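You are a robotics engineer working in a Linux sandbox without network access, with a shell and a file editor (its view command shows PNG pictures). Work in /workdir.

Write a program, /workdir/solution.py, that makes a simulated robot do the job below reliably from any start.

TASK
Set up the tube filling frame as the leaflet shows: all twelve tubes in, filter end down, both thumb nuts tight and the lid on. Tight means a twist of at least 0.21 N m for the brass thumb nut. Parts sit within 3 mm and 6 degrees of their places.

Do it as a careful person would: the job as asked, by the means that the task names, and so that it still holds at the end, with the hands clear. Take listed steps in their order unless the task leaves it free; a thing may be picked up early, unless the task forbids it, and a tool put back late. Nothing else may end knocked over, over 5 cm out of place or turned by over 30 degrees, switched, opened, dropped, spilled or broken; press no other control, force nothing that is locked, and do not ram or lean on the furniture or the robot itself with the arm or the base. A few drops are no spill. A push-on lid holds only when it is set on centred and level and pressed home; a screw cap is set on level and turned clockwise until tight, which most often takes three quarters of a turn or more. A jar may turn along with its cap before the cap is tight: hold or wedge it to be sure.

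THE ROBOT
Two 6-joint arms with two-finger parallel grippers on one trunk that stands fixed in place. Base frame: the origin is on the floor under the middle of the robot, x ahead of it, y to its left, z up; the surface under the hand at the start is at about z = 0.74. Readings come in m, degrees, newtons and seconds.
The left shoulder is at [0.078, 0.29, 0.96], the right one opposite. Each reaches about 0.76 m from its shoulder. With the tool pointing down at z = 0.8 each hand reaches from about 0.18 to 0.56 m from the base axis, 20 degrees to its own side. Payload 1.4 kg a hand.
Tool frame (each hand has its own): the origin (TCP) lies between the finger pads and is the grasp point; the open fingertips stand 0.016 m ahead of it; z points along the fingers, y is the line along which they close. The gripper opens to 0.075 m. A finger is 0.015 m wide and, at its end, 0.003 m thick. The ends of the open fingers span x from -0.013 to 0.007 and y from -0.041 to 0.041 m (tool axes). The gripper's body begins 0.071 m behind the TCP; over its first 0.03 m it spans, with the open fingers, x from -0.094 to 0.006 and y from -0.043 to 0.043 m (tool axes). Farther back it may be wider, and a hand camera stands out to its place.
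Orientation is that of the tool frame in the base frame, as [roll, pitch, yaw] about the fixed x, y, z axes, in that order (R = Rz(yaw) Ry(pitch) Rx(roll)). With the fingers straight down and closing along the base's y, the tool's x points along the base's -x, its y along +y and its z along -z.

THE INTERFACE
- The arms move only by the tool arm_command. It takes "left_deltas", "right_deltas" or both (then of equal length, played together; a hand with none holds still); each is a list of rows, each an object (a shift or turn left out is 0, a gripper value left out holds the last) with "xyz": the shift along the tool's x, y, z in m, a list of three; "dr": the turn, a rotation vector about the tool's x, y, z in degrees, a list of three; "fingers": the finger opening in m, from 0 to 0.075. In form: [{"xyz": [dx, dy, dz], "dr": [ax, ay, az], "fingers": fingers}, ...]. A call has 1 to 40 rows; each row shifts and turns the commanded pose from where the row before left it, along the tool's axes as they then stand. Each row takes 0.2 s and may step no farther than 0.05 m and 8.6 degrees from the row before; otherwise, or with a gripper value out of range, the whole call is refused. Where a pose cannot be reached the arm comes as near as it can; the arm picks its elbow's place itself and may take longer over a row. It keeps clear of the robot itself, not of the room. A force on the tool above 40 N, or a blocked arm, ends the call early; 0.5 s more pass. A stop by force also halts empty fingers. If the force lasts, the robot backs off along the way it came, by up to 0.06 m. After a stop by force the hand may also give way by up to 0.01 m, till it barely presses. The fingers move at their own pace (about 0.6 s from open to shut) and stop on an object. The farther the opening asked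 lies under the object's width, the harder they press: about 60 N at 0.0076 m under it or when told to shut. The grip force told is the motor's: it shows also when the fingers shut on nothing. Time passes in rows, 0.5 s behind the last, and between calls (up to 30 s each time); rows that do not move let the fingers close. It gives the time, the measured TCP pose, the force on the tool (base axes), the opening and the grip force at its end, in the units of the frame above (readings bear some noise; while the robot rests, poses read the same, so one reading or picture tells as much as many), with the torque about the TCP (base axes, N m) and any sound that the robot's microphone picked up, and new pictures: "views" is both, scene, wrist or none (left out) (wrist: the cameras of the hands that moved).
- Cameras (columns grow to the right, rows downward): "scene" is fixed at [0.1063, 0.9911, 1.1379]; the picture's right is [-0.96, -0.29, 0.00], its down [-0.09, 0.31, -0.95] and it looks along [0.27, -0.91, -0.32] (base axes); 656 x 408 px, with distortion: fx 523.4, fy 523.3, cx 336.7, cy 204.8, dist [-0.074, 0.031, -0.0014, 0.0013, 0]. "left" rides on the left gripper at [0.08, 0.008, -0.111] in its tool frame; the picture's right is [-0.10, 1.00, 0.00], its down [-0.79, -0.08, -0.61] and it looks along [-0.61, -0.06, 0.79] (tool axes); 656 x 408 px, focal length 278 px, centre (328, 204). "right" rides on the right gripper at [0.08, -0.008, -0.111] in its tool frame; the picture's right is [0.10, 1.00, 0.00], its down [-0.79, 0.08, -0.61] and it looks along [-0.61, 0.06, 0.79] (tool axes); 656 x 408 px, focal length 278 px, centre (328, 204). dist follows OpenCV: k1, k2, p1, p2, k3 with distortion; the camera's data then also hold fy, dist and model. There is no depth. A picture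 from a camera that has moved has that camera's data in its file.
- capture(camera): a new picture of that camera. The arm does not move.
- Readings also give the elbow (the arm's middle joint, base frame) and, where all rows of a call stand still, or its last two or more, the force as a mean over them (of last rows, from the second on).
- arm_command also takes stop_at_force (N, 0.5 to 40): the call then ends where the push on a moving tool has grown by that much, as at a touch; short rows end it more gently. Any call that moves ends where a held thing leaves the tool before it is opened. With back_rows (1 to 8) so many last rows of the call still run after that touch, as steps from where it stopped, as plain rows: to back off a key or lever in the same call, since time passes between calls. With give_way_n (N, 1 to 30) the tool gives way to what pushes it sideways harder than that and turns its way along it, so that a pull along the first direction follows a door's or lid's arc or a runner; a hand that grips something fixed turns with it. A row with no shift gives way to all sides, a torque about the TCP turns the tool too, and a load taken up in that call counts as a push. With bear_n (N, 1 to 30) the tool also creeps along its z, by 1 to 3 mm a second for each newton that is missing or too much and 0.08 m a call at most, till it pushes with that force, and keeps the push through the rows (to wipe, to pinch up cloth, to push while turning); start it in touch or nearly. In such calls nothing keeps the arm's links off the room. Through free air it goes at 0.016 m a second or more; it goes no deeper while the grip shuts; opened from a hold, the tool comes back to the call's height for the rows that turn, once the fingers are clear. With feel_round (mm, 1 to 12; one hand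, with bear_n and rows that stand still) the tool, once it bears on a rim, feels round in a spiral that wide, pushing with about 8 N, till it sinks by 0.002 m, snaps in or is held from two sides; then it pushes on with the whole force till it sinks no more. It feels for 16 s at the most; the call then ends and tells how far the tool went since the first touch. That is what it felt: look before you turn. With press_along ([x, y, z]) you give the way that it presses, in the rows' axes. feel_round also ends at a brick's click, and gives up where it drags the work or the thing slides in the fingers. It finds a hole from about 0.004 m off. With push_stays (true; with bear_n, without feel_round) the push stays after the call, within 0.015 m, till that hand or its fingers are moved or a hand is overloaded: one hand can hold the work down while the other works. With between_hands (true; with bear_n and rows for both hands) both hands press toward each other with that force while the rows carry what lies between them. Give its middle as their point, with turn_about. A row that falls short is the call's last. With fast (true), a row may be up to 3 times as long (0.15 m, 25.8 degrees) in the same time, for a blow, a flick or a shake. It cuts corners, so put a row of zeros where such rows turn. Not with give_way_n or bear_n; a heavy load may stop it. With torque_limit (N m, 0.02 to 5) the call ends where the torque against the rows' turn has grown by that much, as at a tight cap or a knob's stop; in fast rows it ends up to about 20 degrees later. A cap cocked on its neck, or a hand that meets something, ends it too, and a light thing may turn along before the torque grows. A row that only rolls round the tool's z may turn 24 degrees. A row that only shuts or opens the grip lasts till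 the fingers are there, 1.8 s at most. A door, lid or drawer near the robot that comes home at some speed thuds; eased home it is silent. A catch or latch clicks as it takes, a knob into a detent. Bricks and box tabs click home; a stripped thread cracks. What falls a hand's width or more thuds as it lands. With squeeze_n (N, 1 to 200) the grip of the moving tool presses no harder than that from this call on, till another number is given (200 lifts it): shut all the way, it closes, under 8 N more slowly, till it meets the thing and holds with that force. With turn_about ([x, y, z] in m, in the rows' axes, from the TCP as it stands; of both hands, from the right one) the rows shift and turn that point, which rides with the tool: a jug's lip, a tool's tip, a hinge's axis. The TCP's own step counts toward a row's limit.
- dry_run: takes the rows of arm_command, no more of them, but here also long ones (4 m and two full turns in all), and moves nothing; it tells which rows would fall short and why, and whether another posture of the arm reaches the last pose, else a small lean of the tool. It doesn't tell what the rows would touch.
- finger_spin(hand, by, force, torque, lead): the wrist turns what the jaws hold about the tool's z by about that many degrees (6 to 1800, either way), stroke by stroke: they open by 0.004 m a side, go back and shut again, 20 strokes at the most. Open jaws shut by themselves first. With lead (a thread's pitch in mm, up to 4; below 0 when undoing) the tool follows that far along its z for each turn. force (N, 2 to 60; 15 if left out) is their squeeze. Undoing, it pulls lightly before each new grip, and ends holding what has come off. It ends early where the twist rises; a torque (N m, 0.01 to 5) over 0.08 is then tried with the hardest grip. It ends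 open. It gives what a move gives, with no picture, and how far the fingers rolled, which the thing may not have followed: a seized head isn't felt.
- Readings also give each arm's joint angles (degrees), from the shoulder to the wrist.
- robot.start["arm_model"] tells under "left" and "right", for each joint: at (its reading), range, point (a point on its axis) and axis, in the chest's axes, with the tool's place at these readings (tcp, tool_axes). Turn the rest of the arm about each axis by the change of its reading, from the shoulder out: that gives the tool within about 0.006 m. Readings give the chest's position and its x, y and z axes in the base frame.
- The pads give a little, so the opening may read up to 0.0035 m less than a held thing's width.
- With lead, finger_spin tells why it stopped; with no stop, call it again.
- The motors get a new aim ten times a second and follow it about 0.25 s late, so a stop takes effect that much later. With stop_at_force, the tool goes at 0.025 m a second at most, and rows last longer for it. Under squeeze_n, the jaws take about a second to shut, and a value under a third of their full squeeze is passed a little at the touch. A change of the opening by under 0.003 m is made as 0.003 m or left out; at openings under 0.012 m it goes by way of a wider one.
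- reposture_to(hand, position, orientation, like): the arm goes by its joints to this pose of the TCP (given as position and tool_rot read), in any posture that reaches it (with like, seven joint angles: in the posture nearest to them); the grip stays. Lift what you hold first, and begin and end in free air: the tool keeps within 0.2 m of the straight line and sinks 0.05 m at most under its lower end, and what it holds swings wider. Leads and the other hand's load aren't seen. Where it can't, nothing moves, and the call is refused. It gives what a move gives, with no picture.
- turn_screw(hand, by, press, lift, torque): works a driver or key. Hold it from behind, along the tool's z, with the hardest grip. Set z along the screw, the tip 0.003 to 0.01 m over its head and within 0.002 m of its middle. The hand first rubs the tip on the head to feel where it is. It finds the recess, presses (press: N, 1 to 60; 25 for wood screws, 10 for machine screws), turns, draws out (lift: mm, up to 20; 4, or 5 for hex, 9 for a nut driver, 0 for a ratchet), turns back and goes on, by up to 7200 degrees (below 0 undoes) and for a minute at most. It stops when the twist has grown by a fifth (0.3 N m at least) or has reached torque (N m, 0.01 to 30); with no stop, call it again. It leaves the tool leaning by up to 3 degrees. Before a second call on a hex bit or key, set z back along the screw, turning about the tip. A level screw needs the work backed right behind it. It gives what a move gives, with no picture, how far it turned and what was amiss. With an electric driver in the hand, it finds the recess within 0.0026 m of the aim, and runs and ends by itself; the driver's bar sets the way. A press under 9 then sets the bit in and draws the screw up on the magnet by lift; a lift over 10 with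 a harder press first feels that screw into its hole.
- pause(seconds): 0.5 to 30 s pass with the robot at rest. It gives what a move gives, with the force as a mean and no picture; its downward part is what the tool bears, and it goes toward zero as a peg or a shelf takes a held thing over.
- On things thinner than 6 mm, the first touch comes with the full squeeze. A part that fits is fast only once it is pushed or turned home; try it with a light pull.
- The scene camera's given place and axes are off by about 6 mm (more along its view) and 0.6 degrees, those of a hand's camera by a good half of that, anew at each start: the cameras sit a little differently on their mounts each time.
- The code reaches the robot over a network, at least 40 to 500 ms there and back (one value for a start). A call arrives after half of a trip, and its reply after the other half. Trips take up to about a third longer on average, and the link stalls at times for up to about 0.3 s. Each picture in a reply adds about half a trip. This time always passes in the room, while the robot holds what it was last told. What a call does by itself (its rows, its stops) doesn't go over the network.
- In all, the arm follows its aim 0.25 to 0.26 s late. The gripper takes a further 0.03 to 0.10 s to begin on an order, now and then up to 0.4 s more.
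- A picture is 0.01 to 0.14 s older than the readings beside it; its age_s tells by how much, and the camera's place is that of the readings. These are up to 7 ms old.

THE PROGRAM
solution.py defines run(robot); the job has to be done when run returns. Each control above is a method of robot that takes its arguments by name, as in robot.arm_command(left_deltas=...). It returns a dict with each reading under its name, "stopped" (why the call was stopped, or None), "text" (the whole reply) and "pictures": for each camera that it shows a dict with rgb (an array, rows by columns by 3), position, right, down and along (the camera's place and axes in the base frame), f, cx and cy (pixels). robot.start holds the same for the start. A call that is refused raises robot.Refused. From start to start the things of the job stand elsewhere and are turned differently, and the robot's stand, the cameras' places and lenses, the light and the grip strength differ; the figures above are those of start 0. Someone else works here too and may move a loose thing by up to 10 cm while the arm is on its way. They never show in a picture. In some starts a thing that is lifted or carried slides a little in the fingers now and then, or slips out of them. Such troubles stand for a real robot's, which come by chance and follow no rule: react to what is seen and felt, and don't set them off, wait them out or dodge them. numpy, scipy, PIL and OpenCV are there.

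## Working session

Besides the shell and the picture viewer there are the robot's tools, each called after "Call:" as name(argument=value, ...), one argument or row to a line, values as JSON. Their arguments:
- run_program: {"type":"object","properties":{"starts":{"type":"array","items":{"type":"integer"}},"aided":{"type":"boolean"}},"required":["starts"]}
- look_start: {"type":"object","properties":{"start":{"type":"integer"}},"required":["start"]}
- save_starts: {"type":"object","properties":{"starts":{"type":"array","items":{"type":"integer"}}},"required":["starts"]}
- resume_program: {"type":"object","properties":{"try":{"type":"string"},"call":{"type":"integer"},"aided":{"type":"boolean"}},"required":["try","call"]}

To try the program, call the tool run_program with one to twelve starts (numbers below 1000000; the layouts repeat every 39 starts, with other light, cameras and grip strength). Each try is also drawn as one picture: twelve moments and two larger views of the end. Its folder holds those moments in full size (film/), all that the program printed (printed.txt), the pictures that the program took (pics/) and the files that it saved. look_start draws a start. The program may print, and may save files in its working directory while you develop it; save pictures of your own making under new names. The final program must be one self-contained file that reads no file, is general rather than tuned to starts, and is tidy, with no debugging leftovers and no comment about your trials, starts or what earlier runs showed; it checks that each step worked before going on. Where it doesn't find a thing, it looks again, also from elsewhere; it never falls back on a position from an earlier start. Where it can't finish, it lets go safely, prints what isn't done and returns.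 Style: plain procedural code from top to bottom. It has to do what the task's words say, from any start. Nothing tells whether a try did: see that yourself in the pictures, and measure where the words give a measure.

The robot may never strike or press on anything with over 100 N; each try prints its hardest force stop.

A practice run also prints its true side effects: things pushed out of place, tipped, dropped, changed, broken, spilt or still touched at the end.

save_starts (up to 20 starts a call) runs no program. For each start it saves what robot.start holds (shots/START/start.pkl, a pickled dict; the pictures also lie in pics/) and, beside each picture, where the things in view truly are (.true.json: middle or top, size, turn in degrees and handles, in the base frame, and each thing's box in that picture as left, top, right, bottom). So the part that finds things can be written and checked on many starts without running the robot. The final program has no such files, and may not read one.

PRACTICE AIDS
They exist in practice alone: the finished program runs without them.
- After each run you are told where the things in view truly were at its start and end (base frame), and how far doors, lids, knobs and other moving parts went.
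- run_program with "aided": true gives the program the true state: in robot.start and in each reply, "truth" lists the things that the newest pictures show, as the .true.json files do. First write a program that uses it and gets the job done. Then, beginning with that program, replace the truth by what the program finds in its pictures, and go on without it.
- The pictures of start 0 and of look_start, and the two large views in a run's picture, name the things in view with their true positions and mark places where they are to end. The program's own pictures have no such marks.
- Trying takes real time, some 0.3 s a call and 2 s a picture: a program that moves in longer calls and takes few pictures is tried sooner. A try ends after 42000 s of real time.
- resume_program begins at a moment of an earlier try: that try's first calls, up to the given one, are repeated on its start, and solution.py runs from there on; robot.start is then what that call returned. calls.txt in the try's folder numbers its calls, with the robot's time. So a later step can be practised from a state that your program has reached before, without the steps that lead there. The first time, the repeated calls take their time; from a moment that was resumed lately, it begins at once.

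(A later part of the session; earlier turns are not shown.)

```bash
cd /workdir; cat src/b_see.py
```

```text
# ---------------------------------------------------------------- shapes of the hand and the arm

# z, front edge, back edge and thickness of a finger
FINGER = np.array([(16, 7, -5, 1.4), (-12, 8, -32, 5.9), (-20, 8, -40, 8.7), (-38, 8, -60, 16.2), (-52, 8, -94, 21.9),
                   (-64, 8, -94, 25)])
# opposite corners of the body, its motor, the wrist, the camera's stalk and the camera
HAND_BOXES = (((-96, -45, -85), (6, 45, -62)), ((-94, -22, -107), (-73, 22, -85)), ((-73, -29, -150), (-15, 29, -85)),
              ((-15, -18, -130), (76, 18, -114)), ((76, -20, -132), (100, 20, -108)))
# link, centre and radius of balls that cover the arm up to the wrist
ARM_BALLS = ([(1, (0, 0, z), 50) for z in (90, 180, 264)] + [(2, (-60, 0, z), 42) for z in (20, 75, 130, 185)]
             + [(3, (0, 0, 0), 42), (3, (0, 0, 74), 38), (3, (-40, 0, 74), 36), (3, (-70, 0, 74), 36)])


def corners(low, high):
    return np.array(list(itertools.product(*zip(low, high))), float)


def hand_pieces(opening):
    """The corners of the hand's convex pieces in the tool frame."""
    pieces = [corners(*box) for box in HAND_BOXES]
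    for side, i in itertools.product((-1, 1), range(len(FINGER) - 1)):
        pieces.append(np.array([(x, side * (opening / 2 + y), z) for z, front, back, thickness in FINGER[i:i + 2]
                                for x in (front, back) for y in (0, thickness)]))
    return np.array(pieces)


def arm_balls(hand, angles):
    frames = link_frames(hand, angles)
    return np.stack([apply(frames[link], centre) for link, centre, _ in ARM_BALLS], -2)


# ---------------------------------------------------------------- pictures


def ramp(values, low, high):
    return np.clip((values - low) / (high - low), 0, 1)


def colour_maps(hand, rgb):
    """How well each pixel fits each colour, judged against the wood of the table."""
    logs = np.log(cv2.GaussianBlur(rgb, (0, 0), 0.7) + 8)
    tones = np.stack([logs[..., 0] - logs[..., 1], logs[..., 1] - logs[..., 2], logs[..., 1]], -1)
    few = tones[::3, ::3].reshape(-1, 3)
    for window in (0.11, 0.07, 0.05):
        wood = (abs(few[:, :2] - S["wood"][hand][:2]).max(1) < window) & (few[:, 2] > 4.2)
        if wood.mean() > 0.03:
            S["wood"][hand] = np.median(few[wood], 0)
    red, yellow, light = np.moveaxis(tones - S["wood"][hand].astype(np.float32), -1, 0)
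    blue, cold = ramp(-yellow, 0.38, 0.5), ramp(-red - yellow, 0.16, 0.34)
    glare = ramp(yellow - red, 0.04, 0.16) * ramp(light, 0.2, 0.35)
    brass = np.maximum(ramp(yellow, 0.16, 0.42), glare)
    return np.array([ramp(np.hypot(red, 0.75 * yellow), 0.17, 0.09) * ramp(light, -1.0, -0.7), blue,
                     ramp(red - yellow, 0.25, 0.55), brass, brass * ramp(light, -0.3, 0.05),
                     ramp(red + yellow, 0.1, 0.5), cold * (1 - blue) * ramp(light, -0.65, -0.3),
                     ramp(-light, 0.3, 0.7) * (1 - blue) * ramp(red, 0.25, 0.1), ramp(light, -1.2, 0.8),
                     np.zeros_like(red)], np.float32)


def project(view, points):
    """Pixels of points given in the camera's frame."""
    return view["focal"] * points[..., :2] / np.maximum(points[..., 2:], 5) + view["centre"]


def robot_mask(view):
    """The pixels that the robot hides, and the picture's border."""
    mask = np.ones(view["rgb"].shape[:2], np.uint8)
    mask[4:-4, 4:-4] = 0
    to_camera = inverse(true_camera(view)[0])
    for hand in SIDE:
        pieces = apply(to_camera @ tool(hand), hand_pieces(S["opening"][hand]))
        for piece in pieces[pieces[..., 2].min(1) > 15]:
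            outline = cv2.convexHull(project(view, piece).round().astype(np.int32))
            cv2.fillConvexPoly(mask, outline, 1)
            cv2.polylines(mask, [outline], True, 1, 7)
    other = OTHER[view["hand"]]
    for centre, (_, _, radius) in zip(apply(to_camera, arm_balls(other, S["joints"][other])), ARM_BALLS):
        if centre[2] > 2 * radius:
            cv2.circle(mask, project(view, centre).astype(int), int(view["focal"] * radius / centre[2]), 1, -1)
    return mask > 0


def make_view(hand, picture):
    rgb = picture["rgb"].astype(np.float32)
    view = dict(hand=hand, joints=S["joints"][hand], rgb=rgb, maps=colour_maps(hand, rgb), focal=picture["f"],
                centre=np.array([picture["cx"], picture["cy"]]) - 0.5)
    view["mask"] = robot_mask(view)
    note_camera(view)
    return view


def note_camera(view):
    view["camera"], view["play"] = true_camera(view)[0], S["arms"][ARM_SLOT[view["hand"]]][PLAY].copy()


def pixel_index(view, pixels):
    rows, columns = view["mask"].shape
    return (pixels[..., 1] + 0.5).astype(int).clip(0, rows - 1), (pixels[..., 0] + 0.5).astype(int).clip(0, columns - 1)


def edge_table(part):
    """Rows of point, tangent, the two faces' normals, outward direction, colour, solid, edge number and spacing."""
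    rows, up, number = [], np.array([0.0, 0, 1]), itertools.count()

    def add(points, tangent, first, second, outward, colour, solid):
        columns = [np.broadcast_to(v, points.shape) for v in (points, tangent, first, second, outward)]
        tail = (colour, solid, next(number), length(points[1] - points[0]))
        rows.append(np.c_[np.hstack(columns), np.tile(tail, (len(points), 1))])

    def circle(count):
        angles = np.arange(count) * 2 * np.pi / count
        return np.c_[np.cos(angles), np.sin(angles), np.zeros(count)]

    for solid, (form, colour, x, y, half_x, half_y, bottom, top) in enumerate(SOLIDS[part]):
        centre, half = np.array([x, y, (bottom + top) / 2]), np.array([half_x, half_y, (top - bottom) / 2])
        if form == "rod":
            rim = circle(28 if half_x > 6 else 16)
            for end in (up, -up):
                add(centre + (rim + end) * half, np.cross(up, rim), end, rim, end + rim, colour, solid)
            continue
        for axis, a, b in itertools.product(range(3), (-1, 1), (-1, 1)):
            along, first, second = np.eye(3)[axis], a * np.eye(3)[(axis + 1) % 3], b * np.eye(3)[(axis + 2) % 3]
            count = int(half[axis] / 2.8)
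            if count > 1 and (form == "box" or (first + second)[2] > 0) and (form != "rim" or axis == 0):
                steps = (np.arange(count)[:, None] + 0.5) * 2 / count - 1
                faces = (first, second, first + second) if form == "box" else (up, 0, first + second - up)
                add(centre + (first + second + steps * along) * half, along, *faces, colour, solid)
    for x, y, radius, z in HOLES.get(part, ()):
        add((x, y, z) + radius * circle(16), np.cross(up, circle(16)), up, 0, -circle(16), LIGHT, 0)
    return np.vstack(rows)


def face_table(part):
    """Ten planes round each solid, a little wider than it is."""
    angles = np.arange(8) * np.pi / 4
    normals = np.r_[np.c_[np.cos(angles), np.sin(angles), np.zeros(8)], [(0, 0, 1), (0, 0, -1)]]
    offsets = []
    for form, _, x, y, half_x, half_y, bottom, top in SOLIDS[part]:
        width = np.full(8, half_x) if form == "rod" else abs(normals[:8, :2]) @ (half_x, half_y)
        offsets.append(np.r_[width + 1.2 + normals[:8, :2] @ (x, y), top, -bottom])
    return normals, np.array(offsets)


EDGES = {part: edge_table(part) for part in SOLIDS}
FACES = {part: face_table(part) for part in SOLIDS}


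def occluders(camera):
    """The faces of all solids in the camera's frame, and whose they are."""
    normals, offsets, owners = [np.zeros((0, 10, 3))], [np.zeros((0, 10))], []
    for name in S["pose"]:
        pose = inverse(camera) @ where(name)
        turned, distances = FACES[kind(name)][0] @ pose[:3, :3].T, FACES[kind(name)][1]
        normals.append(np.broadcast_to(turned, distances.shape + (3,)))
        offsets.append(distances + turned @ pose[:3, 3])
        owners += [10 * PARTS.index(name) + solid for solid in range(len(distances))]
    return np.concatenate(normals), np.concatenate(offsets), np.array(owners, int)


def hidden(blockers, points, owners):
    normals, offsets, others = blockers
    slopes = normals @ points.T
    crossings = offsets[..., None] / np.where(abs(slopes) < 1e-9, 1e-9, slopes)
    enter = np.where(slopes < 0, crossings, 0).max(1)
    leave = np.where(slopes > 0, crossings, np.inf).min(1)
    return ((enter < leave) & (enter < 1 - 1.5 / length(points)) & (others[:, None] != owners)).any(0)


def edge_rows(name, eye):
    """The rows of the edge table that show from a point, and the flanks of round solids; for a hand, its fingers."""
    if name in SIDE:
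        zs = np.arange(10.0, -50, -1.5)
        ys = S["opening"][name] / 2 + np.interp(-zs, -FINGER[:, 0], FINGER[:, 3])
        return np.array([(8, side * y, z, 0, side * rise, -1.5, *[0, side, 0] * 3, BLACK, 0, side * (9 - z // 20), 1.5)
                         for y, z, rise in zip(ys, zs, np.gradient(ys)) for side in (-1, 1)])
    table = EDGES[kind(name)]
    rays = unit(eye - table[:, :3])
    rows = [table[((rays * table[:, 6:9]).sum(1) > 0.08) != ((rays * table[:, 9:12]).sum(1) > 0.08)]]
    for solid, (form, colour, x, y, radius, _, bottom, top) in enumerate(SOLIDS[kind(name)]):
        offset = eye[:2] - (x, y)
        if form == "rod" and length(offset) > radius + 25:
            zs = np.arange(bottom + 3, top - 1, 4)
            for side in (-1, 1):
                angle = np.arctan2(offset[1], offset[0]) + side * np.arccos(radius / length(offset))
                out = (np.cos(angle), np.sin(angle), 0)
                row = np.tile((x + radius * out[0], y + radius * out[1], 0, 0, 0, 1, *out * 3, colour, solid,
                               40 + 2 * solid + (side > 0), 0), (len(zs), 1))
                row[:, 2], row[:, 18] = zs, 4 * np.cos(np.arctan2(eye[2] - zs, length(offset)))
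                rows.append(row)
    return np.vstack(rows)


def outline(view, name, pose, blockers):
    """The visible edge points of a part whose pose is given in the camera's frame."""
    eye = inverse(pose)[:3, 3]
    table = edge_rows(name, eye)
    points = apply(pose, table[:, :3])
    if name not in SIDE:
        seen = (points[:, 2] > 45) & ~view["mask"][pixel_index(view, project(view, points))]
        seen[seen] = ~hidden(blockers, points[seen], 10 * PARTS.index(name) + table[seen, 16])
        table, points = table[seen], points[seen]
    planes = np.cross(table[:, 3:6], table[:, :3] - eye)
    planes *= np.sign((planes * table[:, 12:15]).sum(1))[:, None]
    normals = planes @ pose[:2, :3].T
    scale = view["focal"] / points[:, 2]
    slopes = planes * (scale / (length(normals) + 1e-9))[:, None]
    return dict(local=table[:, :3], points=points, pixels=project(view, points), normals=unit(normals), scale=scale,
                slopes=np.c_[np.cross(table[:, :3], slopes), slopes], colour=table[:, 15].astype(int),
                edge=table[:, 17].astype(int), weight=np.minimum(1, table[:, 18] * scale / 3))


def sample(image, pixels):
    pixels = pixels.astype(np.float32)
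    return cv2.remap(image, pixels[..., 0], pixels[..., 1], cv2.INTER_CUBIC, borderMode=cv2.BORDER_REPLICATE)


def find_edges(view, line, reach):
    """How far along its normal each edge point has a step from its colour, and whether it has one."""
    steps = np.arange(-reach - 2, reach + 2.01, 0.5)
    pixels = line["pixels"][:, None] + steps[:, None] * line["normals"][:, None]
    along = line["normals"][:, None, ::-1] * (-0.8, 0.8)
    profile = np.mean([sample(view["rgb"], pixels + k * along) for k in (-1, 0, 1)], 0).clip(0, 255)
    linear = (profile / 255) ** 2.2
    slope = length(linear[:, 4:-2] - linear[:, 2:-4])
    contrast = length(profile[:, 6:-2] - profile[:, 2:-6])
    colour = view["maps"][(line["colour"][:, None], *pixel_index(view, pixels))]
    fall = np.where(line["colour"][:, None] == ANY, 0.3, colour[:, :-8] - colour[:, 8:])
    peak = (slope[:, 1:-1] >= slope[:, 2:]) & (slope[:, 1:-1] > slope[:, :-2]) & (contrast > 10) & (fall > 0.05)
    score = peak * np.minimum(contrast, 60) * np.minimum(fall, 0.5) * np.exp(-(steps[4:-4] / reach) ** 2)
    rows, best = np.arange(len(score)), score.argmax(1)
    before, middle, after = (slope[rows, best + k] for k in range(3))
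    offsets = steps[4:-4][best] + 0.25 * (before - after) / np.minimum(before - 2 * middle + after, -1e-9)
    found = score.max(1) > 0
    return np.where(found, offsets, 0), found


def relative(view, name):
    """A part's pose in the camera's frame, and how that depends on the filter's state."""
    camera, camera_jacobian = true_camera(view)
    pose, jacobian = where_with_jacobian(name)
    return inverse(camera) @ pose, adjoint(inverse(pose)) @ (jacobian - camera_jacobian)


def coarse_step(view, lines, pose, covariance):
    """The likely shift of a part that lays its outlines best on its colours."""
    line = {key: np.concatenate([each[key] for each in lines]) for key in ("points", "normals", "colour")}
    chosen = np.flatnonzero(line["colour"] != ANY)
    chosen = chosen[::max(1, len(chosen) // 110)]
    if len(chosen) < 6:
        return np.zeros(6)
    points, normals, colour = (line[key][chosen] for key in ("points", "normals", "colour"))
    local = apply(inverse(pose), points)
    motions = np.array([np.cross(axis, local) for axis in np.eye(3)] + [axis + 0 * local for axis in np.eye(3)])
    values, vectors = np.linalg.eigh(covariance)
    factor = vectors * np.sqrt(np.maximum(values, 0))
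    motions = (factor.T @ (motions @ pose[:3, :3].T).reshape(6, -1)).astype(np.float32)
    random = np.random.default_rng(0)
    tries = np.r_[np.zeros((1, 6)), random.normal(size=(1500, 6)) * 1.2]
    for width in (0.5, 0.35, 0.22, 0.14, 0.09, 0.05, 0.03):
        pixels = project(view, points + (tries.astype(np.float32) @ motions).reshape(len(tries), -1, 3))
        inside, outside = (view["maps"][(colour, *pixel_index(view, pixels + k * normals))] for k in (-1.6, 1.6))
        score = np.where(colour == LIGHT, 0.3 + 1.5 * (inside - outside), inside * (1 - 0.7 * outside))
        score = np.where(view["mask"][pixel_index(view, pixels)], 0.35, score).mean(1) - 0.004 * (tries ** 2).sum(1)
        best = tries[np.argsort(-score)[:12]]
        tries = np.r_[best, np.repeat(best, 25, 0) + random.normal(size=(300, 6)) * width]
    return factor @ best[0]


def match(view, name, pose, covariance, step, blockers, reaches):
    """Lay a part's edges on those in the picture. Gives its shift, what that tells, and the share that fits."""
    for reach in reaches:
        line = outline(view, name, pose @ to_pose(step), blockers)
        if line["weight"].sum() < 5:
            return step, None, 0.0
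        offsets, found = find_edges(view, line, reach)
        found &= (line["colour"] != ANY) | (reach < 5)
        slopes, errors, start = line["slopes"], offsets, step
        members = line["edge"] == np.unique(line["edge"])[:, None]
        firmness = 1 / (0.2 ** 2 + (0.15 * line["scale"].mean()) ** 2)
        for tolerance in (reach / 2, reach / 3, reach / 4):
            weights = found * line["weight"] / 0.4 ** 2 / (1 + (errors / tolerance) ** 2) ** 2
            sums = (members * weights) @ slopes
            weighted = slopes.T * weights - (sums.T / (members @ weights + firmness)) @ (members * weights)
            information = weighted @ slopes
            step = covariance @ np.linalg.solve(np.eye(6) + information @ covariance,
                                                weighted @ (offsets + slopes @ start))
            errors = offsets - slopes @ (step - start)
    weights = line["weight"] * np.where(line["colour"] == ANY, 0.5, 1)
    return step, information, weights @ (found & (abs(errors) < 1.0)) / weights.sum()


def fit(view, name, needed=0.6, search=False):
    """Correct the filter by one part in one picture. Gives the share of its edges that fit, None if it is hidden."""
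    camera = true_camera(view)[0]
    pose, jacobian = relative(view, name)
    covariance = jacobian @ S["cov"] @ jacobian.T
    blockers = occluders(camera)
    line = outline(view, name, pose, blockers)
    if line["weight"].sum() < 7:
        return None
    step, reaches = np.zeros(6), (3.5, 2.5, 2)
    if name in SIDE:
        reaches = (18, 12, 7, 4, 2.5)
    elif search or np.percentile(((line["slopes"] @ covariance) * line["slopes"]).sum(1), 80) > 1.6 ** 2:
        lines = [outline(view, each, inverse(camera) @ where(each), blockers) for each in family(name)]
        step, reaches = coarse_step(view, lines, pose, covariance), (6, 5, 4, 3, 2)
        blockers = occluders(camera @ pose @ inverse(pose @ to_pose(step)))
    step, information, share = match(view, name, pose, covariance, step, blockers, reaches)
    precision = np.linalg.inv(covariance + 1e-12 * np.eye(6))
    if share < needed or step @ precision @ step > 40:
        return min(share, needed - 0.01)
    cross = S["cov"] @ jacobian.T
    shrink(cross, covariance, information)
    goal = pose @ to_pose(step)
    for _ in range(1 if length(step[3:]) < 2 else 3):
        correct(cross @ precision @ to_step(inverse(relative(view, name)[0]) @ goal))
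    S["fits"][id(view), name] = (goal, information, precision @ step)
    return share


def shrink(cross, covariance, information):
    S["cov"] -= cross @ np.linalg.solve(np.eye(6) + information @ covariance, information) @ cross.T
    S["cov"] = (S["cov"] + S["cov"].T) / 2


def revisit(view):
    """Give the filter the play that the arm had in an earlier picture."""
    age_filter(view["hand"], np.inf)
    S["arms"][ARM_SLOT[view["hand"]]][PLAY] = view["play"]


def solve_afresh(views, prior, play):
    """Run the filter anew over the fits made so far, about its present estimate, to rid it of early mistakes."""
    S["cov"][:] = 0
    S["cov"][:60, :60] = prior["cov"][:60, :60]
    for name in children(None):
        pose = where(name)
        set_pose(name, None, flat(pose[0, 3], pose[1, 3], heading(pose)), on_table(10, 30))
        for child in children(name):
            loosen(child, spread((0.3, 0.3, 1), 0.3))
    change = np.r_[prior["arms"] - S["arms"], np.zeros(6 * len(PARTS))]
    for view in views:
        slot = np.arange(60)[ARM_SLOT[view["hand"]]][PLAY]
        S["arms"][slot] = change[slot] = S["cov"][slot] = S["cov"][:, slot] = 0
        S["cov"][slot, slot] = (play * PLAY_SPREAD) ** 2
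        for name in PARTS:
            if (id(view), name) in S["fits"]:
                goal, information, pull = S["fits"][id(view), name]
                pose, jacobian = relative(view, name)
                cross = S["cov"] @ jacobian.T
                miss = pull + information @ (to_step(inverse(pose) @ goal) - jacobian @ change)
                change += cross @ np.linalg.solve(np.eye(6) + information @ jacobian @ cross, miss)
                shrink(cross, jacobian @ cross, information)
    correct(change)


def remember():
    return {key: S[key].copy() for key in ("arms", "cov", "pose", "parent", "fits")}


def probes(name, rest):
    """Points on a resting part's colour, and points round it (x, y, outward x and y, near and far height)."""
    _, colour, x, y, half_x, half_y, bottom, top = SOLIDS[kind(name)][0]
    box = apply(rest, corners((x - half_x, y - half_y, bottom), (x + half_x, y + half_y, top)))
    (x, y, _), half, top = box.mean(0), np.ptp(box, axis=0) / 2, box[:, 2].max()
    xs, ys = (np.linspace(-1, 1, 2 + int(h / 12)) * max(0.62 * h, h - 6) if h > 5 else [0] for h in half[:2])
    inside = [(x + u, y + v, top - 1) for u in xs for v in ys]
    if half[2] > 20:
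        inside += [(x, y, z) for z in np.linspace(5, top - 12, 6)]
    around = [(x + u, y + k * (half[1] + 7), 0, k, 0, top) for u in xs for k in (-1, 1)]
    around += [(x + k * (half[0] + 7), y + v, k, 0, 0, top) for v in ys for k in (-1, 1)]
    return colour, np.array(inside), np.array(around)


def tube_probes(places, gaps):
    return (PALE, np.array([(x, y, z) for x, y in places for z in (45, 70, 98)]),
            np.array([(x, y, 0, 0, 60, 60) for x, y in gaps]))


def known_pixels(view, skip):
    """The pixels that the robot or parts other than these hide."""
    mask = view["mask"].astype(np.uint8)
    to_camera = inverse(true_camera(view)[0])
    for name in S["pose"]:
        for _, _, x, y, half_x, half_y, bottom, top in SOLIDS[kind(name)] if name not in skip else ():
            box = corners((x - half_x, y - half_y, bottom), (x + half_x, y + half_y, top))
            box = apply(to_camera @ where(name), box)
            if box[:, 2].min() > 20:
                hull = cv2.convexHull(project(view, box).round().astype(np.int32))
                cv2.fillConvexPoly(mask, hull, 1)
                cv2.polylines(mask, [hull], True, 1, 2)
    return mask > 0


def colour_score(views, masks, tries, colour, inside, around, wood_share=0.0):
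    """How well parts at these places (x, y, yaw) agree with the colours of the pictures."""
    poses, sums = flat(*tries.T).astype(np.float32), np.zeros((4, len(tries)))
    backs = inverse(poses)
    for view, mask in zip(views, masks):
        seen_from = inverse(view["camera"]).astype(np.float32) @ poses
        facing = ((apply(backs, view["camera"][:3, 3])[:, None, :2] - around[:, :2]) * around[:, 2:4]).sum(2) > 0
        ring = np.dstack([np.tile(around[:, :2], (len(tries), 1, 1)), np.where(facing, around[:, 4], around[:, 5])])
        on, off = (pixel_index(view, project(view, apply(seen_from, points))) for points in (inside, ring))
        clear = (1 - view["maps"][colour][off]) * (1 - wood_share + wood_share * view["maps"][WOOD][off])
        weight = np.minimum(1, 400 / length(seen_from[:, :3, 3])) ** 3
        sums += weight * np.array([(view["maps"][colour][on] * ~mask[on]).mean(1), (~mask[on]).mean(1),
                                   (clear * ~mask[off]).mean(1), (~mask[off]).mean(1)])
    return sums[0] / (sums[1] + 0.4 * np.maximum(1 - sums[1], 0.3)) * (sums[2] + 0.06) / (sums[3] + 0.1)


def candidates(views, name, rest, near, radius):
    """Likely poses of a part on the table by its colour, best first. The rack is known by its tubes."""
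    if name == "rack":
        places = np.array([S["pose"][tube][:2, 3] for tube in children(name)])
        pattern = tube_probes(places, [(x, y) for x in (-112, -96, -64, -32, 0, 32, 64, 96, 112) for y in (-18, 18)])
    else:
        pattern = probes(name, rest) + (0.6,)
    masks, spots = [known_pixels(view, family(name)) for view in views], []
    for view, mask in zip(views, masks):
        camera, (rows, columns) = view["camera"], np.nonzero((view["maps"][pattern[0]] > 0.6) & ~mask)
        rays = np.c_[(np.c_[columns, rows] - view["centre"]) / view["focal"], np.ones(len(rows))] @ camera[:3, :3].T
        hits = camera[:2, 3] + rays[:, :2] * (camera[2, 3] - pattern[1][:, 2].mean()) / np.maximum(-rays[:, 2:], 1e-3)
        spots.append(hits[(length(hits - near) < radius) & (length(hits - camera[:2, 3]) < 2.2 * camera[2, 3])])
    spots = np.vstack(spots)
    if S["inland"] is not None:
        spots = spots[S["inland"][cells(spots)] > (0 if name == "rack" else -35)]
    spots = np.unique((spots / 4).round() @ (1, 1j)) * 4
    if len(spots) < 4:
        return []
    random = np.random.default_rng(0)
    spots = np.c_[spots.real, spots.imag, np.zeros(len(spots))]
    if name == "rack":
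        single = tube_probes([(0, 0)], [(-11, 0), (11, 0), (0, -11), (0, 11)])
        spots = spots[np.argsort(-colour_score(views, masks, spots, *single))[:80]]
    tries = spots[random.integers(len(spots), size=8000)] + random.uniform(-np.pi, np.pi, (8000, 1)) * (0, 0, 1)
    if name == "rack":
        tries[:, :2] = (flat(*tries.T) @ shift(*-places[random.integers(len(places), size=8000)].T))[:, :2, 3]
    for width in (12, 8, 5, 3, 2, 1, 0):
        score = colour_score(views, masks, tries, *pattern)
        order, best = np.argsort(-score), []
        while len(order) and len(best) < 8:
            best.append(order[0])
            order = order[length(tries[order, :2] - tries[order[0], :2]) > 25]
        result = [flat(*tries[i]) @ rest for i in best if score[i] > max(0.35, 0.8 * score.max())]
        noise = random.normal(size=(60 * len(best), 3)) * (width, width, width / 70)
        tries = np.r_[tries[best], np.repeat(tries[best], 60, 0) + noise]
    return result[:3]


def detect(views, name, rest=np.eye(4), near=(520, 50), radius=720):
    """Search pictures for a part that rests on the table, and take it into the filter."""
    best = (0, remember())
    if name == "rack" and name not in S["pose"]:
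        set_pose(name, None, flat(-2000, 0), on_table(1, 1))
        for tube, (x, y) in zip(TUBES, RACK_HOLES):
            set_pose(tube, name, where(name) @ shift(x, y, 6), spread((0.3, 0.3, 1), 0.3))
    prepared = remember()
    for pose in candidates(views, name, rest, near, radius):
        set_pose(name, None, pose, on_table(3, 6))
        nearest = sorted(views, key=lambda view: length(view["camera"][:3, 3] - pose[:3, 3]))
        shares = []
        for view in nearest:
            if len(views) > 1:
                revisit(view)
            shares += [fit(view, member, 0.45 if member == "rack" else 0.62) for member in family(name)]
        share = np.mean([each for each in shares if each is not None] or [0])
        if share > max(best[0], 0.78 if len(views) == 1 and name != "rack" else 0.55):
            best = (share, remember())
        S.update({key: value.copy() for key, value in prepared.items()})
    S.update(best[1])
    return best[0]
```

```bash
cd /workdir; cat src/c_space.py src/d_move.py
```

```text
# ---------------------------------------------------------------- free space

CELL, GRID_CORNER, GRID_SHAPE = 2.0, np.array([-100.0, -800.0]), (550, 850)
GRID = np.dstack([*(GRID_CORNER[:, None, None] + CELL * np.indices(GRID_SHAPE)), np.zeros(GRID_SHAPE)])
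# margins sideways and upward: for grasps, for narrow ways, for wide ways, and round the centres of the arm's balls
MARGINS = ((4, 0.9), (12, 12), (24, 25), (56, 55))
SMALL_PARTS_TOP = 60
HAND_BALLS = np.array([(-44, 0, -120, 45), (-45, 0, -60, 68), (-12, 0, -10, 45), (45, 0, -120, 25), (88, 0, -120, 25)])
BALL_RADII = np.r_[[radius for _, _, radius in ARM_BALLS], HAND_BALLS[:, 3]]


def cells(points):
    index = ((points[..., :2] - GRID_CORNER) / CELL + 0.5).astype(int)
    return index[..., 0].clip(0, GRID_SHAPE[0] - 1), index[..., 1].clip(0, GRID_SHAPE[1] - 1)


def distance_from(mask):
    return CELL * cv2.distanceTransform((~mask).astype(np.uint8), cv2.DIST_L2, 5)


def lattice(low, high, spacing):
    """Points on the faces of a box."""
    axes = [np.linspace(a, b, int(np.ceil((b - a) / spacing)) + 1) for a, b in zip(low, high)]
    points = np.stack(np.meshgrid(*axes), -1).reshape(-1, 3)
    return points[((points == low) | (points == high)).any(1)]


def solid_points(solid):
    form, _, x, y, half_x, half_y, bottom, top = solid
    if form != "rod":
        return lattice((x - half_x, y - half_y, bottom), (x + half_x, y + half_y, top), 14)
    return np.array([(x + half_x * np.cos(a), y + half_y * np.sin(a), z) for a in np.arange(12) * np.pi / 6
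                     for z in np.linspace(bottom, top, 4)])


PART_POINTS = {part: [solid_points(solid) for solid in solids] for part, solids in SOLIDS.items()}
BODY_POINTS = np.vstack([lattice(low, high, 11) for low, high in HAND_BOXES])
FINGER_POINTS = np.array([(x, y, z) for z in (16, 12, 8, 3, -2, -8, -14, -21, -29, -37, -45, -53, -61)
                          for front, back, thickness in [[np.interp(-z, -FINGER[:, 0], row) for row in FINGER.T[1:]]]
                          for x in np.linspace(back, front, 2 + int((front - back) / 9)) for y in (0, thickness)])


def hand_points(opening):
    finger = FINGER_POINTS + (0, opening / 2, 0)
    return np.vstack([finger, finger * (1, -1, 1), BODY_POINTS])


def part_points(name):
    """Points on a part and on all that it carries, in its own frame."""
    return np.vstack(PART_POINTS[kind(name)] + [apply(S["pose"][child], part_points(child)) for child in children(name)])


def carrier(name):
    """The hand that carries a part, or None."""
    return name if name is None or name in SIDE else carrier(S["parent"][name])


def part_heights(names):
    heights = np.zeros(GRID_SHAPE, np.float32)
    shapes = [apply(where(name), points) for name in names for points in PART_POINTS[kind(name)]]
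    for points in sorted(shapes, key=lambda shape: shape[:, 2].max()):
        hull = cv2.convexHull(((points[:, :2] - GRID_CORNER)[:, ::-1] * 16 / CELL).round().astype(np.int32))
        cv2.fillConvexPoly(heights, hull, float(points[:, 2].max()), shift=4)
    return heights


def standing(skip=()):
    return [name for name in S["pose"] if carrier(name) is None and name not in skip]


def with_robot(heights):
    x, y = GRID[..., 0], GRID[..., 1]
    return np.where(x > 145, heights, np.where((x < 100) & (abs(y) < 70), 900, 150)).astype(np.float32)


def map_table(views):
    """Find the bare table by its wood. What stands behind it is taken to be tall, the more so the farther back."""
    votes, chances = np.zeros((2,) + GRID_SHAPE)
    for view in views:
        points = apply(inverse(view["camera"]), GRID)
        index = pixel_index(view, project(view, points))
        seen = (points[..., 2] > 50) & (length(points) < 2.8 * view["camera"][2, 3]) & ~known_pixels(view, ())[index]
        votes += seen & (view["maps"][WOOD][index] > 0.6)
        chances += seen
    wood = (votes > 0.3 * chances) | (distance_from(part_heights(standing()) > 0) < 12)
    wood = distance_from(distance_from(distance_from(wood) > 3) > 12) < 9
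    contours = cv2.findContours(wood.astype(np.uint8), cv2.RETR_EXTERNAL, cv2.CHAIN_APPROX_NONE)[0]
    bare = cv2.fillPoly(np.zeros(GRID_SHAPE, np.uint8), [max(contours, key=cv2.contourArea)], 1) > 0
    behind = ~bare & (bare.cumsum(0) > 0)
    aside = ~bare.any(0)
    heights = np.where(behind, np.minimum(100 + 2.5 * distance_from(~behind), 300), 110 * aside)
    S.update(ground=with_robot(heights), inland=distance_from(~bare) - distance_from(bare), chances=chances)


def obstacles(skip=()):
    """For each margin, the height that a point has to keep."""
    heights, maps, reached = np.maximum(S["ground"], part_heights(standing(skip))), [], 0
    disc = np.hypot(*np.indices((5, 5)) - 2) < 2.3
    for sideways, upward in MARGINS:
        heights, reached = cv2.dilate(heights, disc.astype(np.uint8), iterations=(sideways - reached) // 4), sideways
        maps.append(np.maximum(heights, SMALL_PARTS_TOP * (sideways == 24)) + upward)
    return maps


def balls(hand, angles):
    centres = [arm_balls(hand, angles), apply(link_frames(hand, angles)[6], HAND_BALLS[:, :3])]
    return apply(stand_error(hand), np.concatenate(centres, -2))


def tool_poses(hand, angles):
    return stand_error(hand) @ link_frames(hand, angles)[6]


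def angles_now(hand):
    return true_joints(hand, tool(hand))


def crowding(hand, angles, points, maps, level):
    """For rows of joint angles, how many of these tool points and of the arm's balls come too near to things."""
    places = apply(tool_poses(hand, angles).astype(np.float32), points)
    centres = balls(hand, angles)[:, :len(ARM_BALLS)]
    lower = np.where((points[:, 2] < -10) & (level == 0), 4, 0)
    return ((places[..., 2] - lower < maps[level][cells(places)]).sum(1)
            + (centres[..., 2] < maps[3][cells(centres)]).sum(1))


def arm_gap(hand, angles):
    """For rows of joint angles, the gap to the other arm and to what that carries."""
    other = OTHER[hand]
    held = [apply(where(name), part_points(name)[::9]) for name in children(other)]
    centres = np.vstack([balls(other, angles_now(other))] + held)
    radii = np.r_[BALL_RADII, np.zeros(len(centres) - len(BALL_RADII))]
    return (length(balls(hand, angles)[:, :, None] - centres) - BALL_RADII[:, None] - radii).min((1, 2))


def line(start, end, step=3 * DEG):
    return np.linspace(start, end, 2 + int(abs(end - start).max() / step))


def straight(hand, start, end):
    """Joint angles along a straight way of the tool."""
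    step = to_step(inverse(start) @ end)
    count = 2 + int(length(step[3:]) / 8 + length(step[:3]) / (3 * DEG))
    return true_joints(hand, np.array([start @ to_pose(share * step) for share in np.linspace(0, 1, count)]))


def way_out(hand, pose, points, maps, level):
    """The way from a pose up into free air, as joint angles. Where it has to, it bends toward the shoulder."""
    rises, found = np.arange(0, 240, 8), []
    inward = unit(SHOULDER[hand][:2, 3] - pose[:2, 3])
    for slope, knee in ((0, 0), (0.25, 40), (0.25, 16), (0.7, 40), (0.7, 16), (1.5, 40)):
        angles = true_joints(hand, shift(*np.outer(inward, slope * np.maximum(rises - knee, 0)), rises) @ pose)
        angles = angles[np.cumprod(joint_room(hand, angles) > -3 * DEG) > 0]
        free = np.flatnonzero(crowding(hand, angles, points, maps, level) == 0)
        if len(free) and not slope:
            return angles[:free[0] + 1]
        if len(free) and not crowding(hand, angles[1 + knee // 8:free[0] + 1], points, maps, 0).any():
            found.append(angles[:free[0] + 1])
    return found[0] if found else None


def connect(hand, start, end, points, maps, level):
    """Legs in joint space from one free posture to another, found by growing a random tree from each."""
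    least_gap = min(60, *arm_gap(hand, np.array([start, end])) - 1)

    def free(first, second):
        angles = line(first, second, 2 * DEG)
        return all((crowding(hand, some, points, maps, level) == 0).all() and (arm_gap(hand, some) > least_gap).all()
                   for some in (angles[::-5], angles))

    def nearest(tree, angles):
        return tree[length((np.array([way[-1] for way in tree]) - angles) * (1, 1, 1, 0.6, 0.5, 0.3)).argmin()]

    trees, random = ([[start]], [[end]]), np.random.default_rng(0)
    way = [start, end] if free(start, end) else None
    for attempt in range(0 if way else 900):
        target = start + random.uniform(-0.2, 1.2) * (end - start) + random.normal((0, -0.4, 0, 0, 0, 0), 0.3)
        target[3] = np.pi - random.uniform(-10, 55) * DEG - target[1] - target[2]
        branch = nearest(trees[attempt % 2], target)
        target = branch[-1] + (target - branch[-1]) * min(1, random.uniform(0.1, 0.9) / length(target - branch[-1]))
        if joint_room(hand, target) > 0 and free(branch[-1], target):
            trees[attempt % 2].append(branch + [target])
            other = nearest(trees[1 - attempt % 2], target)
            if free(target, other[-1]):
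                way = (branch + [target] + other[::-1])[::-1 if attempt % 2 else 1]
                break
    legs = []
    while way and len(way) > 1:
        last = next((i for i in range(len(way) - 1, 1, -1) if free(way[0], way[i])), 1)
        legs, way = legs + [line(way[0], way[last])], way[last:]
    return legs


def ways(hand, poses, opening):
    """For wide margins and then for narrow ones: the ways out of these poses, with what is needed to join them."""
    maps = obstacles()
    points = np.vstack([hand_points(opening)] + [apply(S["pose"][name], part_points(name)) for name in children(hand)])
    for level in (2, 1):
        legs = [way_out(hand, pose, points, maps, level) for pose in poses]
        if all(leg is not None for leg in legs):
            yield legs, (points, maps, level)


def above(hand, pose, opening):
    """The nearest pose in free air over this one."""
    for (leg,), _ in ways(hand, [pose], opening):
        return tool_poses(hand, leg[-1])
    raise RuntimeError(f"no free air over the {hand} hand's goal")


def route(hand, goal, opening):
    """Legs in joint space that take the hand and its load out, across and down to a pose."""
    for (out, back), space in ways(hand, (tool(hand), goal), opening):
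        across = connect(hand, out[-1], back[-1], *space)
        if across:
            return [leg for leg in [out] + across + [back[::-1]] if abs(leg[-1] - leg[0]).max() > 1e-4]
    raise RuntimeError(f"no free way for the {hand} hand")


# ---------------------------------------------------------------- moving

FRICTION = np.array([0.03, 0.11, 0.05, 0.38, 0.4, 0.42]) * DEG
STIFFNESS = np.array([80, 80, 80, 10, 10, 10])


def pointing(x, y, z, yaw, tilt=0, lean=0):
    """A tool pose with the fingers down, tilted away from the camera and leaning toward one finger (degrees)."""
    return shift(x, y, z) @ turn(2, yaw * DEG) @ turn(1, (180 - tilt) * DEG) @ turn(0, lean * DEG)


def command(hand, aims, fingers=None, look=False, **options):
    """Send rows that lead the commanded pose through these joint readings."""
    for start in range(0, len(aims), 40):
        poses = link_frames(hand, np.vstack([S["aim"][hand], aims[start:start + 40]]))[6]
        steps = [to_step(step) for step in inverse(poses[:-1]) @ poses[1:]]
        rows = [dict(xyz=(step[3:] / 1000).round(7).tolist(), dr=(step[:3] / DEG).round(5).tolist()) for step in steps]
        if fingers is not None and start == 0:
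            rows[0]["fingers"] = fingers / 1000
        views = "wrist" if look and start + 40 >= len(aims) else "none"
        reply = S["robot"].arm_command(**{hand + "_deltas": rows}, views=views, **options)
        note_readings(reply)
        S["aim"][hand] = aims[start:start + 40][-1]
        if reply["stopped"] or "out of reach" in reply["text"]:
            S["aim"][hand], S["slack"][hand] = S["joints"][hand], np.zeros(6)
            raise RuntimeError(reply["stopped"] or "out of reach")
    return picture(hand, reply["pictures"]) if look else None


def picture(hand, pictures=()):
    if hand not in pictures:
        pictures = S["robot"].capture(camera=hand)["pictures"]
    return make_view(hand, pictures[hand])


def set_fingers(hand, opening, rows=2, look=False, **options):
    return command(hand, np.tile(S["aim"][hand], (rows, 1)), opening, look, **options)


def timed(hand, leg, speed):
    """One posture for each row of a leg, easing in and out."""
    poses = link_frames(hand, leg)[6]
    turns = np.arccos((((poses[1:, :3, :3] * poses[:-1, :3, :3]).sum((1, 2)) - 1) / 2).clip(-1, 1))
    gaps = np.maximum(length(np.diff(poses[:, :3, 3], axis=0)) / speed, turns / (6.5 * DEG))
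    progress = np.r_[0, np.cumsum(gaps + 1e-9)]
    for count in itertools.count(1):
        paces = np.minimum(1, np.minimum(np.arange(count) + 1, count - np.arange(count)) / 3)
        if paces.sum() >= progress[-1]:
            marks = np.cumsum(paces) / paces.sum() * progress[-1]
            return np.array([np.interp(marks, progress, column) for column in leg.T]).T


def drive(hand, readings, bias=None, rest=1, **options):
    """Move through joint readings, the first being the present ones, aiming ahead of the joints' friction.

    The aim keeps its present offset from the readings, unless another is given for the end.
    """
    offset, slack, aims = S["aim"][hand] - S["slack"][hand] - readings[0], S["slack"][hand], []
    offsets = np.linspace(offset, offset if bias is None else bias, len(readings))
    for before, after, offset in zip(readings, readings[1:], offsets[1:]):
        slack = np.where(abs(after - before) > 0.01 * DEG, FRICTION * np.sign(after - before), slack)
        aims.append(after + offset + slack)
    S["slack"][hand] = slack
    return command(hand, np.array(aims + aims[-1:] * rest), **options)


def follow(hand, legs, speed=40, afresh=False, **options):
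    """Move along legs of true joint angles at so many mm a row."""
    angles = np.vstack([legs[0][:1]] + [timed(hand, leg, speed) for leg in legs])
    if (joint_room(hand, angles) < -4 * DEG).any():
        raise RuntimeError(f"the {hand} arm can't reach there")
    readings = np.array([readings_at(hand, each) for each in angles])
    bias = -gravity_torques(hand, readings[-1], loads(hand)) / STIFFNESS if afresh else None
    return drive(hand, readings, bias, **options)


def slide(hand, goal, speed=12, **options):
    """Move the tool straight to a pose."""
    return follow(hand, [straight(hand, tool(hand), goal)], speed, **options)


def travel(hand, goal, opening=None, look=False):
    """Move the tool to a pose by a free way. The fingers change their opening only in free air."""
    legs = route(hand, goal, S["opening"][hand] if opening is None else max(opening, S["opening"][hand]))
    if opening is not None and abs(opening - S["opening"][hand]) > 2 and len(legs) > 1:
        follow(hand, legs[:1], rest=0)
        legs = legs[1:]
    if not legs:
        return set_fingers(hand, opening, look=look)
    return follow(hand, legs, 30 if children(hand) else 42, True, rest=2 if look else 0, fingers=opening, look=look)


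def settle(hand, goal, point=(0, 0, 0), within=0.5, turned=1.0, tries=7):
    """Creep till a point of the tool is where the goal has it; the sticky wrist joints move only where needed."""
    for _ in range(tries):
        joints = S["joints"][hand]
        pose, jacobian = true_tool(hand, joints)
        twists = jacobian[:, ARM_SLOT[hand]][:, OFFSET]
        miss = apply(goal, point) - apply(pose, point)
        if length(to_step(inverse(pose) @ goal)[:3]) > turned * DEG:
            change = joints_for(hand, goal) - joints
        elif length(miss * (1, 1, 0.5)) > within:
            speeds = np.cross(twists[:3, :3].T, apply(pose, point)).T + twists[3:, :3]
            change = np.r_[np.linalg.solve(speeds, miss), 0, 0, 0]
        else:
            return
        if not length(change) < 12 * DEG:
            raise RuntimeError(f"the {hand} hand is far from its aim")
        drive(hand, np.linspace(joints, joints + 0.9 * change, 2 + int(length(change) / DEG)), rest=0)


def park(hand):
    goal = pointing(230, 440 * SIDE[hand], 270, 35 * SIDE[hand])
    if length(tool(hand)[:3, 3] - goal[:3, 3]) > 40:
        travel(hand, goal)


# ---------------------------------------------------------------- looking

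# x, y, z, yaw, tilt and lean of the left hand; the right one mirrors them
SURVEY = ((290, 130, 245, -5, 0, 0), (440, 110, 215, -20, 18, 0), (480, 330, 215, -70, 15, -12),
          (520, 380, 215, 15, 22, 0), (340, 230, 215, 60, 0, 10), (280, 440, 235, -10, -6, 0))


def fit_all(view):
    return {name: fit(view, name) for name in list(S["pose"])}


def missing():
    return [name for name in PARTS[:10] if name not in S["pose"]]


def survey():
    """Look over the table with both hands, find all parts and learn the errors of the arms."""
    S["ground"] = with_robot(160)
    for hand in SIDE:
        fit(make_view(hand, S["robot"].start["pictures"][hand]), hand)
    for hand in SIDE:
        fit(set_fingers(hand, 0, 5, look=True, squeeze_n=10), hand)
    prior, views = remember(), []
    park("right")
    for hand, side in SIDE.items():
        for x, y, z, yaw, tilt, lean in SURVEY[::side]:
            views.append(travel(hand, pointing(x, side * y, z, side * yaw, tilt, side * lean), look=True))
        park(hand)
    for number, play in enumerate((8, 4, 1, 1)):
        S["fits"].clear()
        for view in views:
            age_filter(view["hand"], np.inf, play)
            fit_all(view)
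            for name in missing():
                if name in ("block", "pad", "lid", "base") and number < 3:
                    note_camera(view)
                    detect([view], name)
            note_camera(view)
        if number == 2:
            map_table(views)
            for name in missing():
                detect(views, name)
        else:
            solve_afresh(views, prior, max(1, play / 2))
    map_table(views)
```

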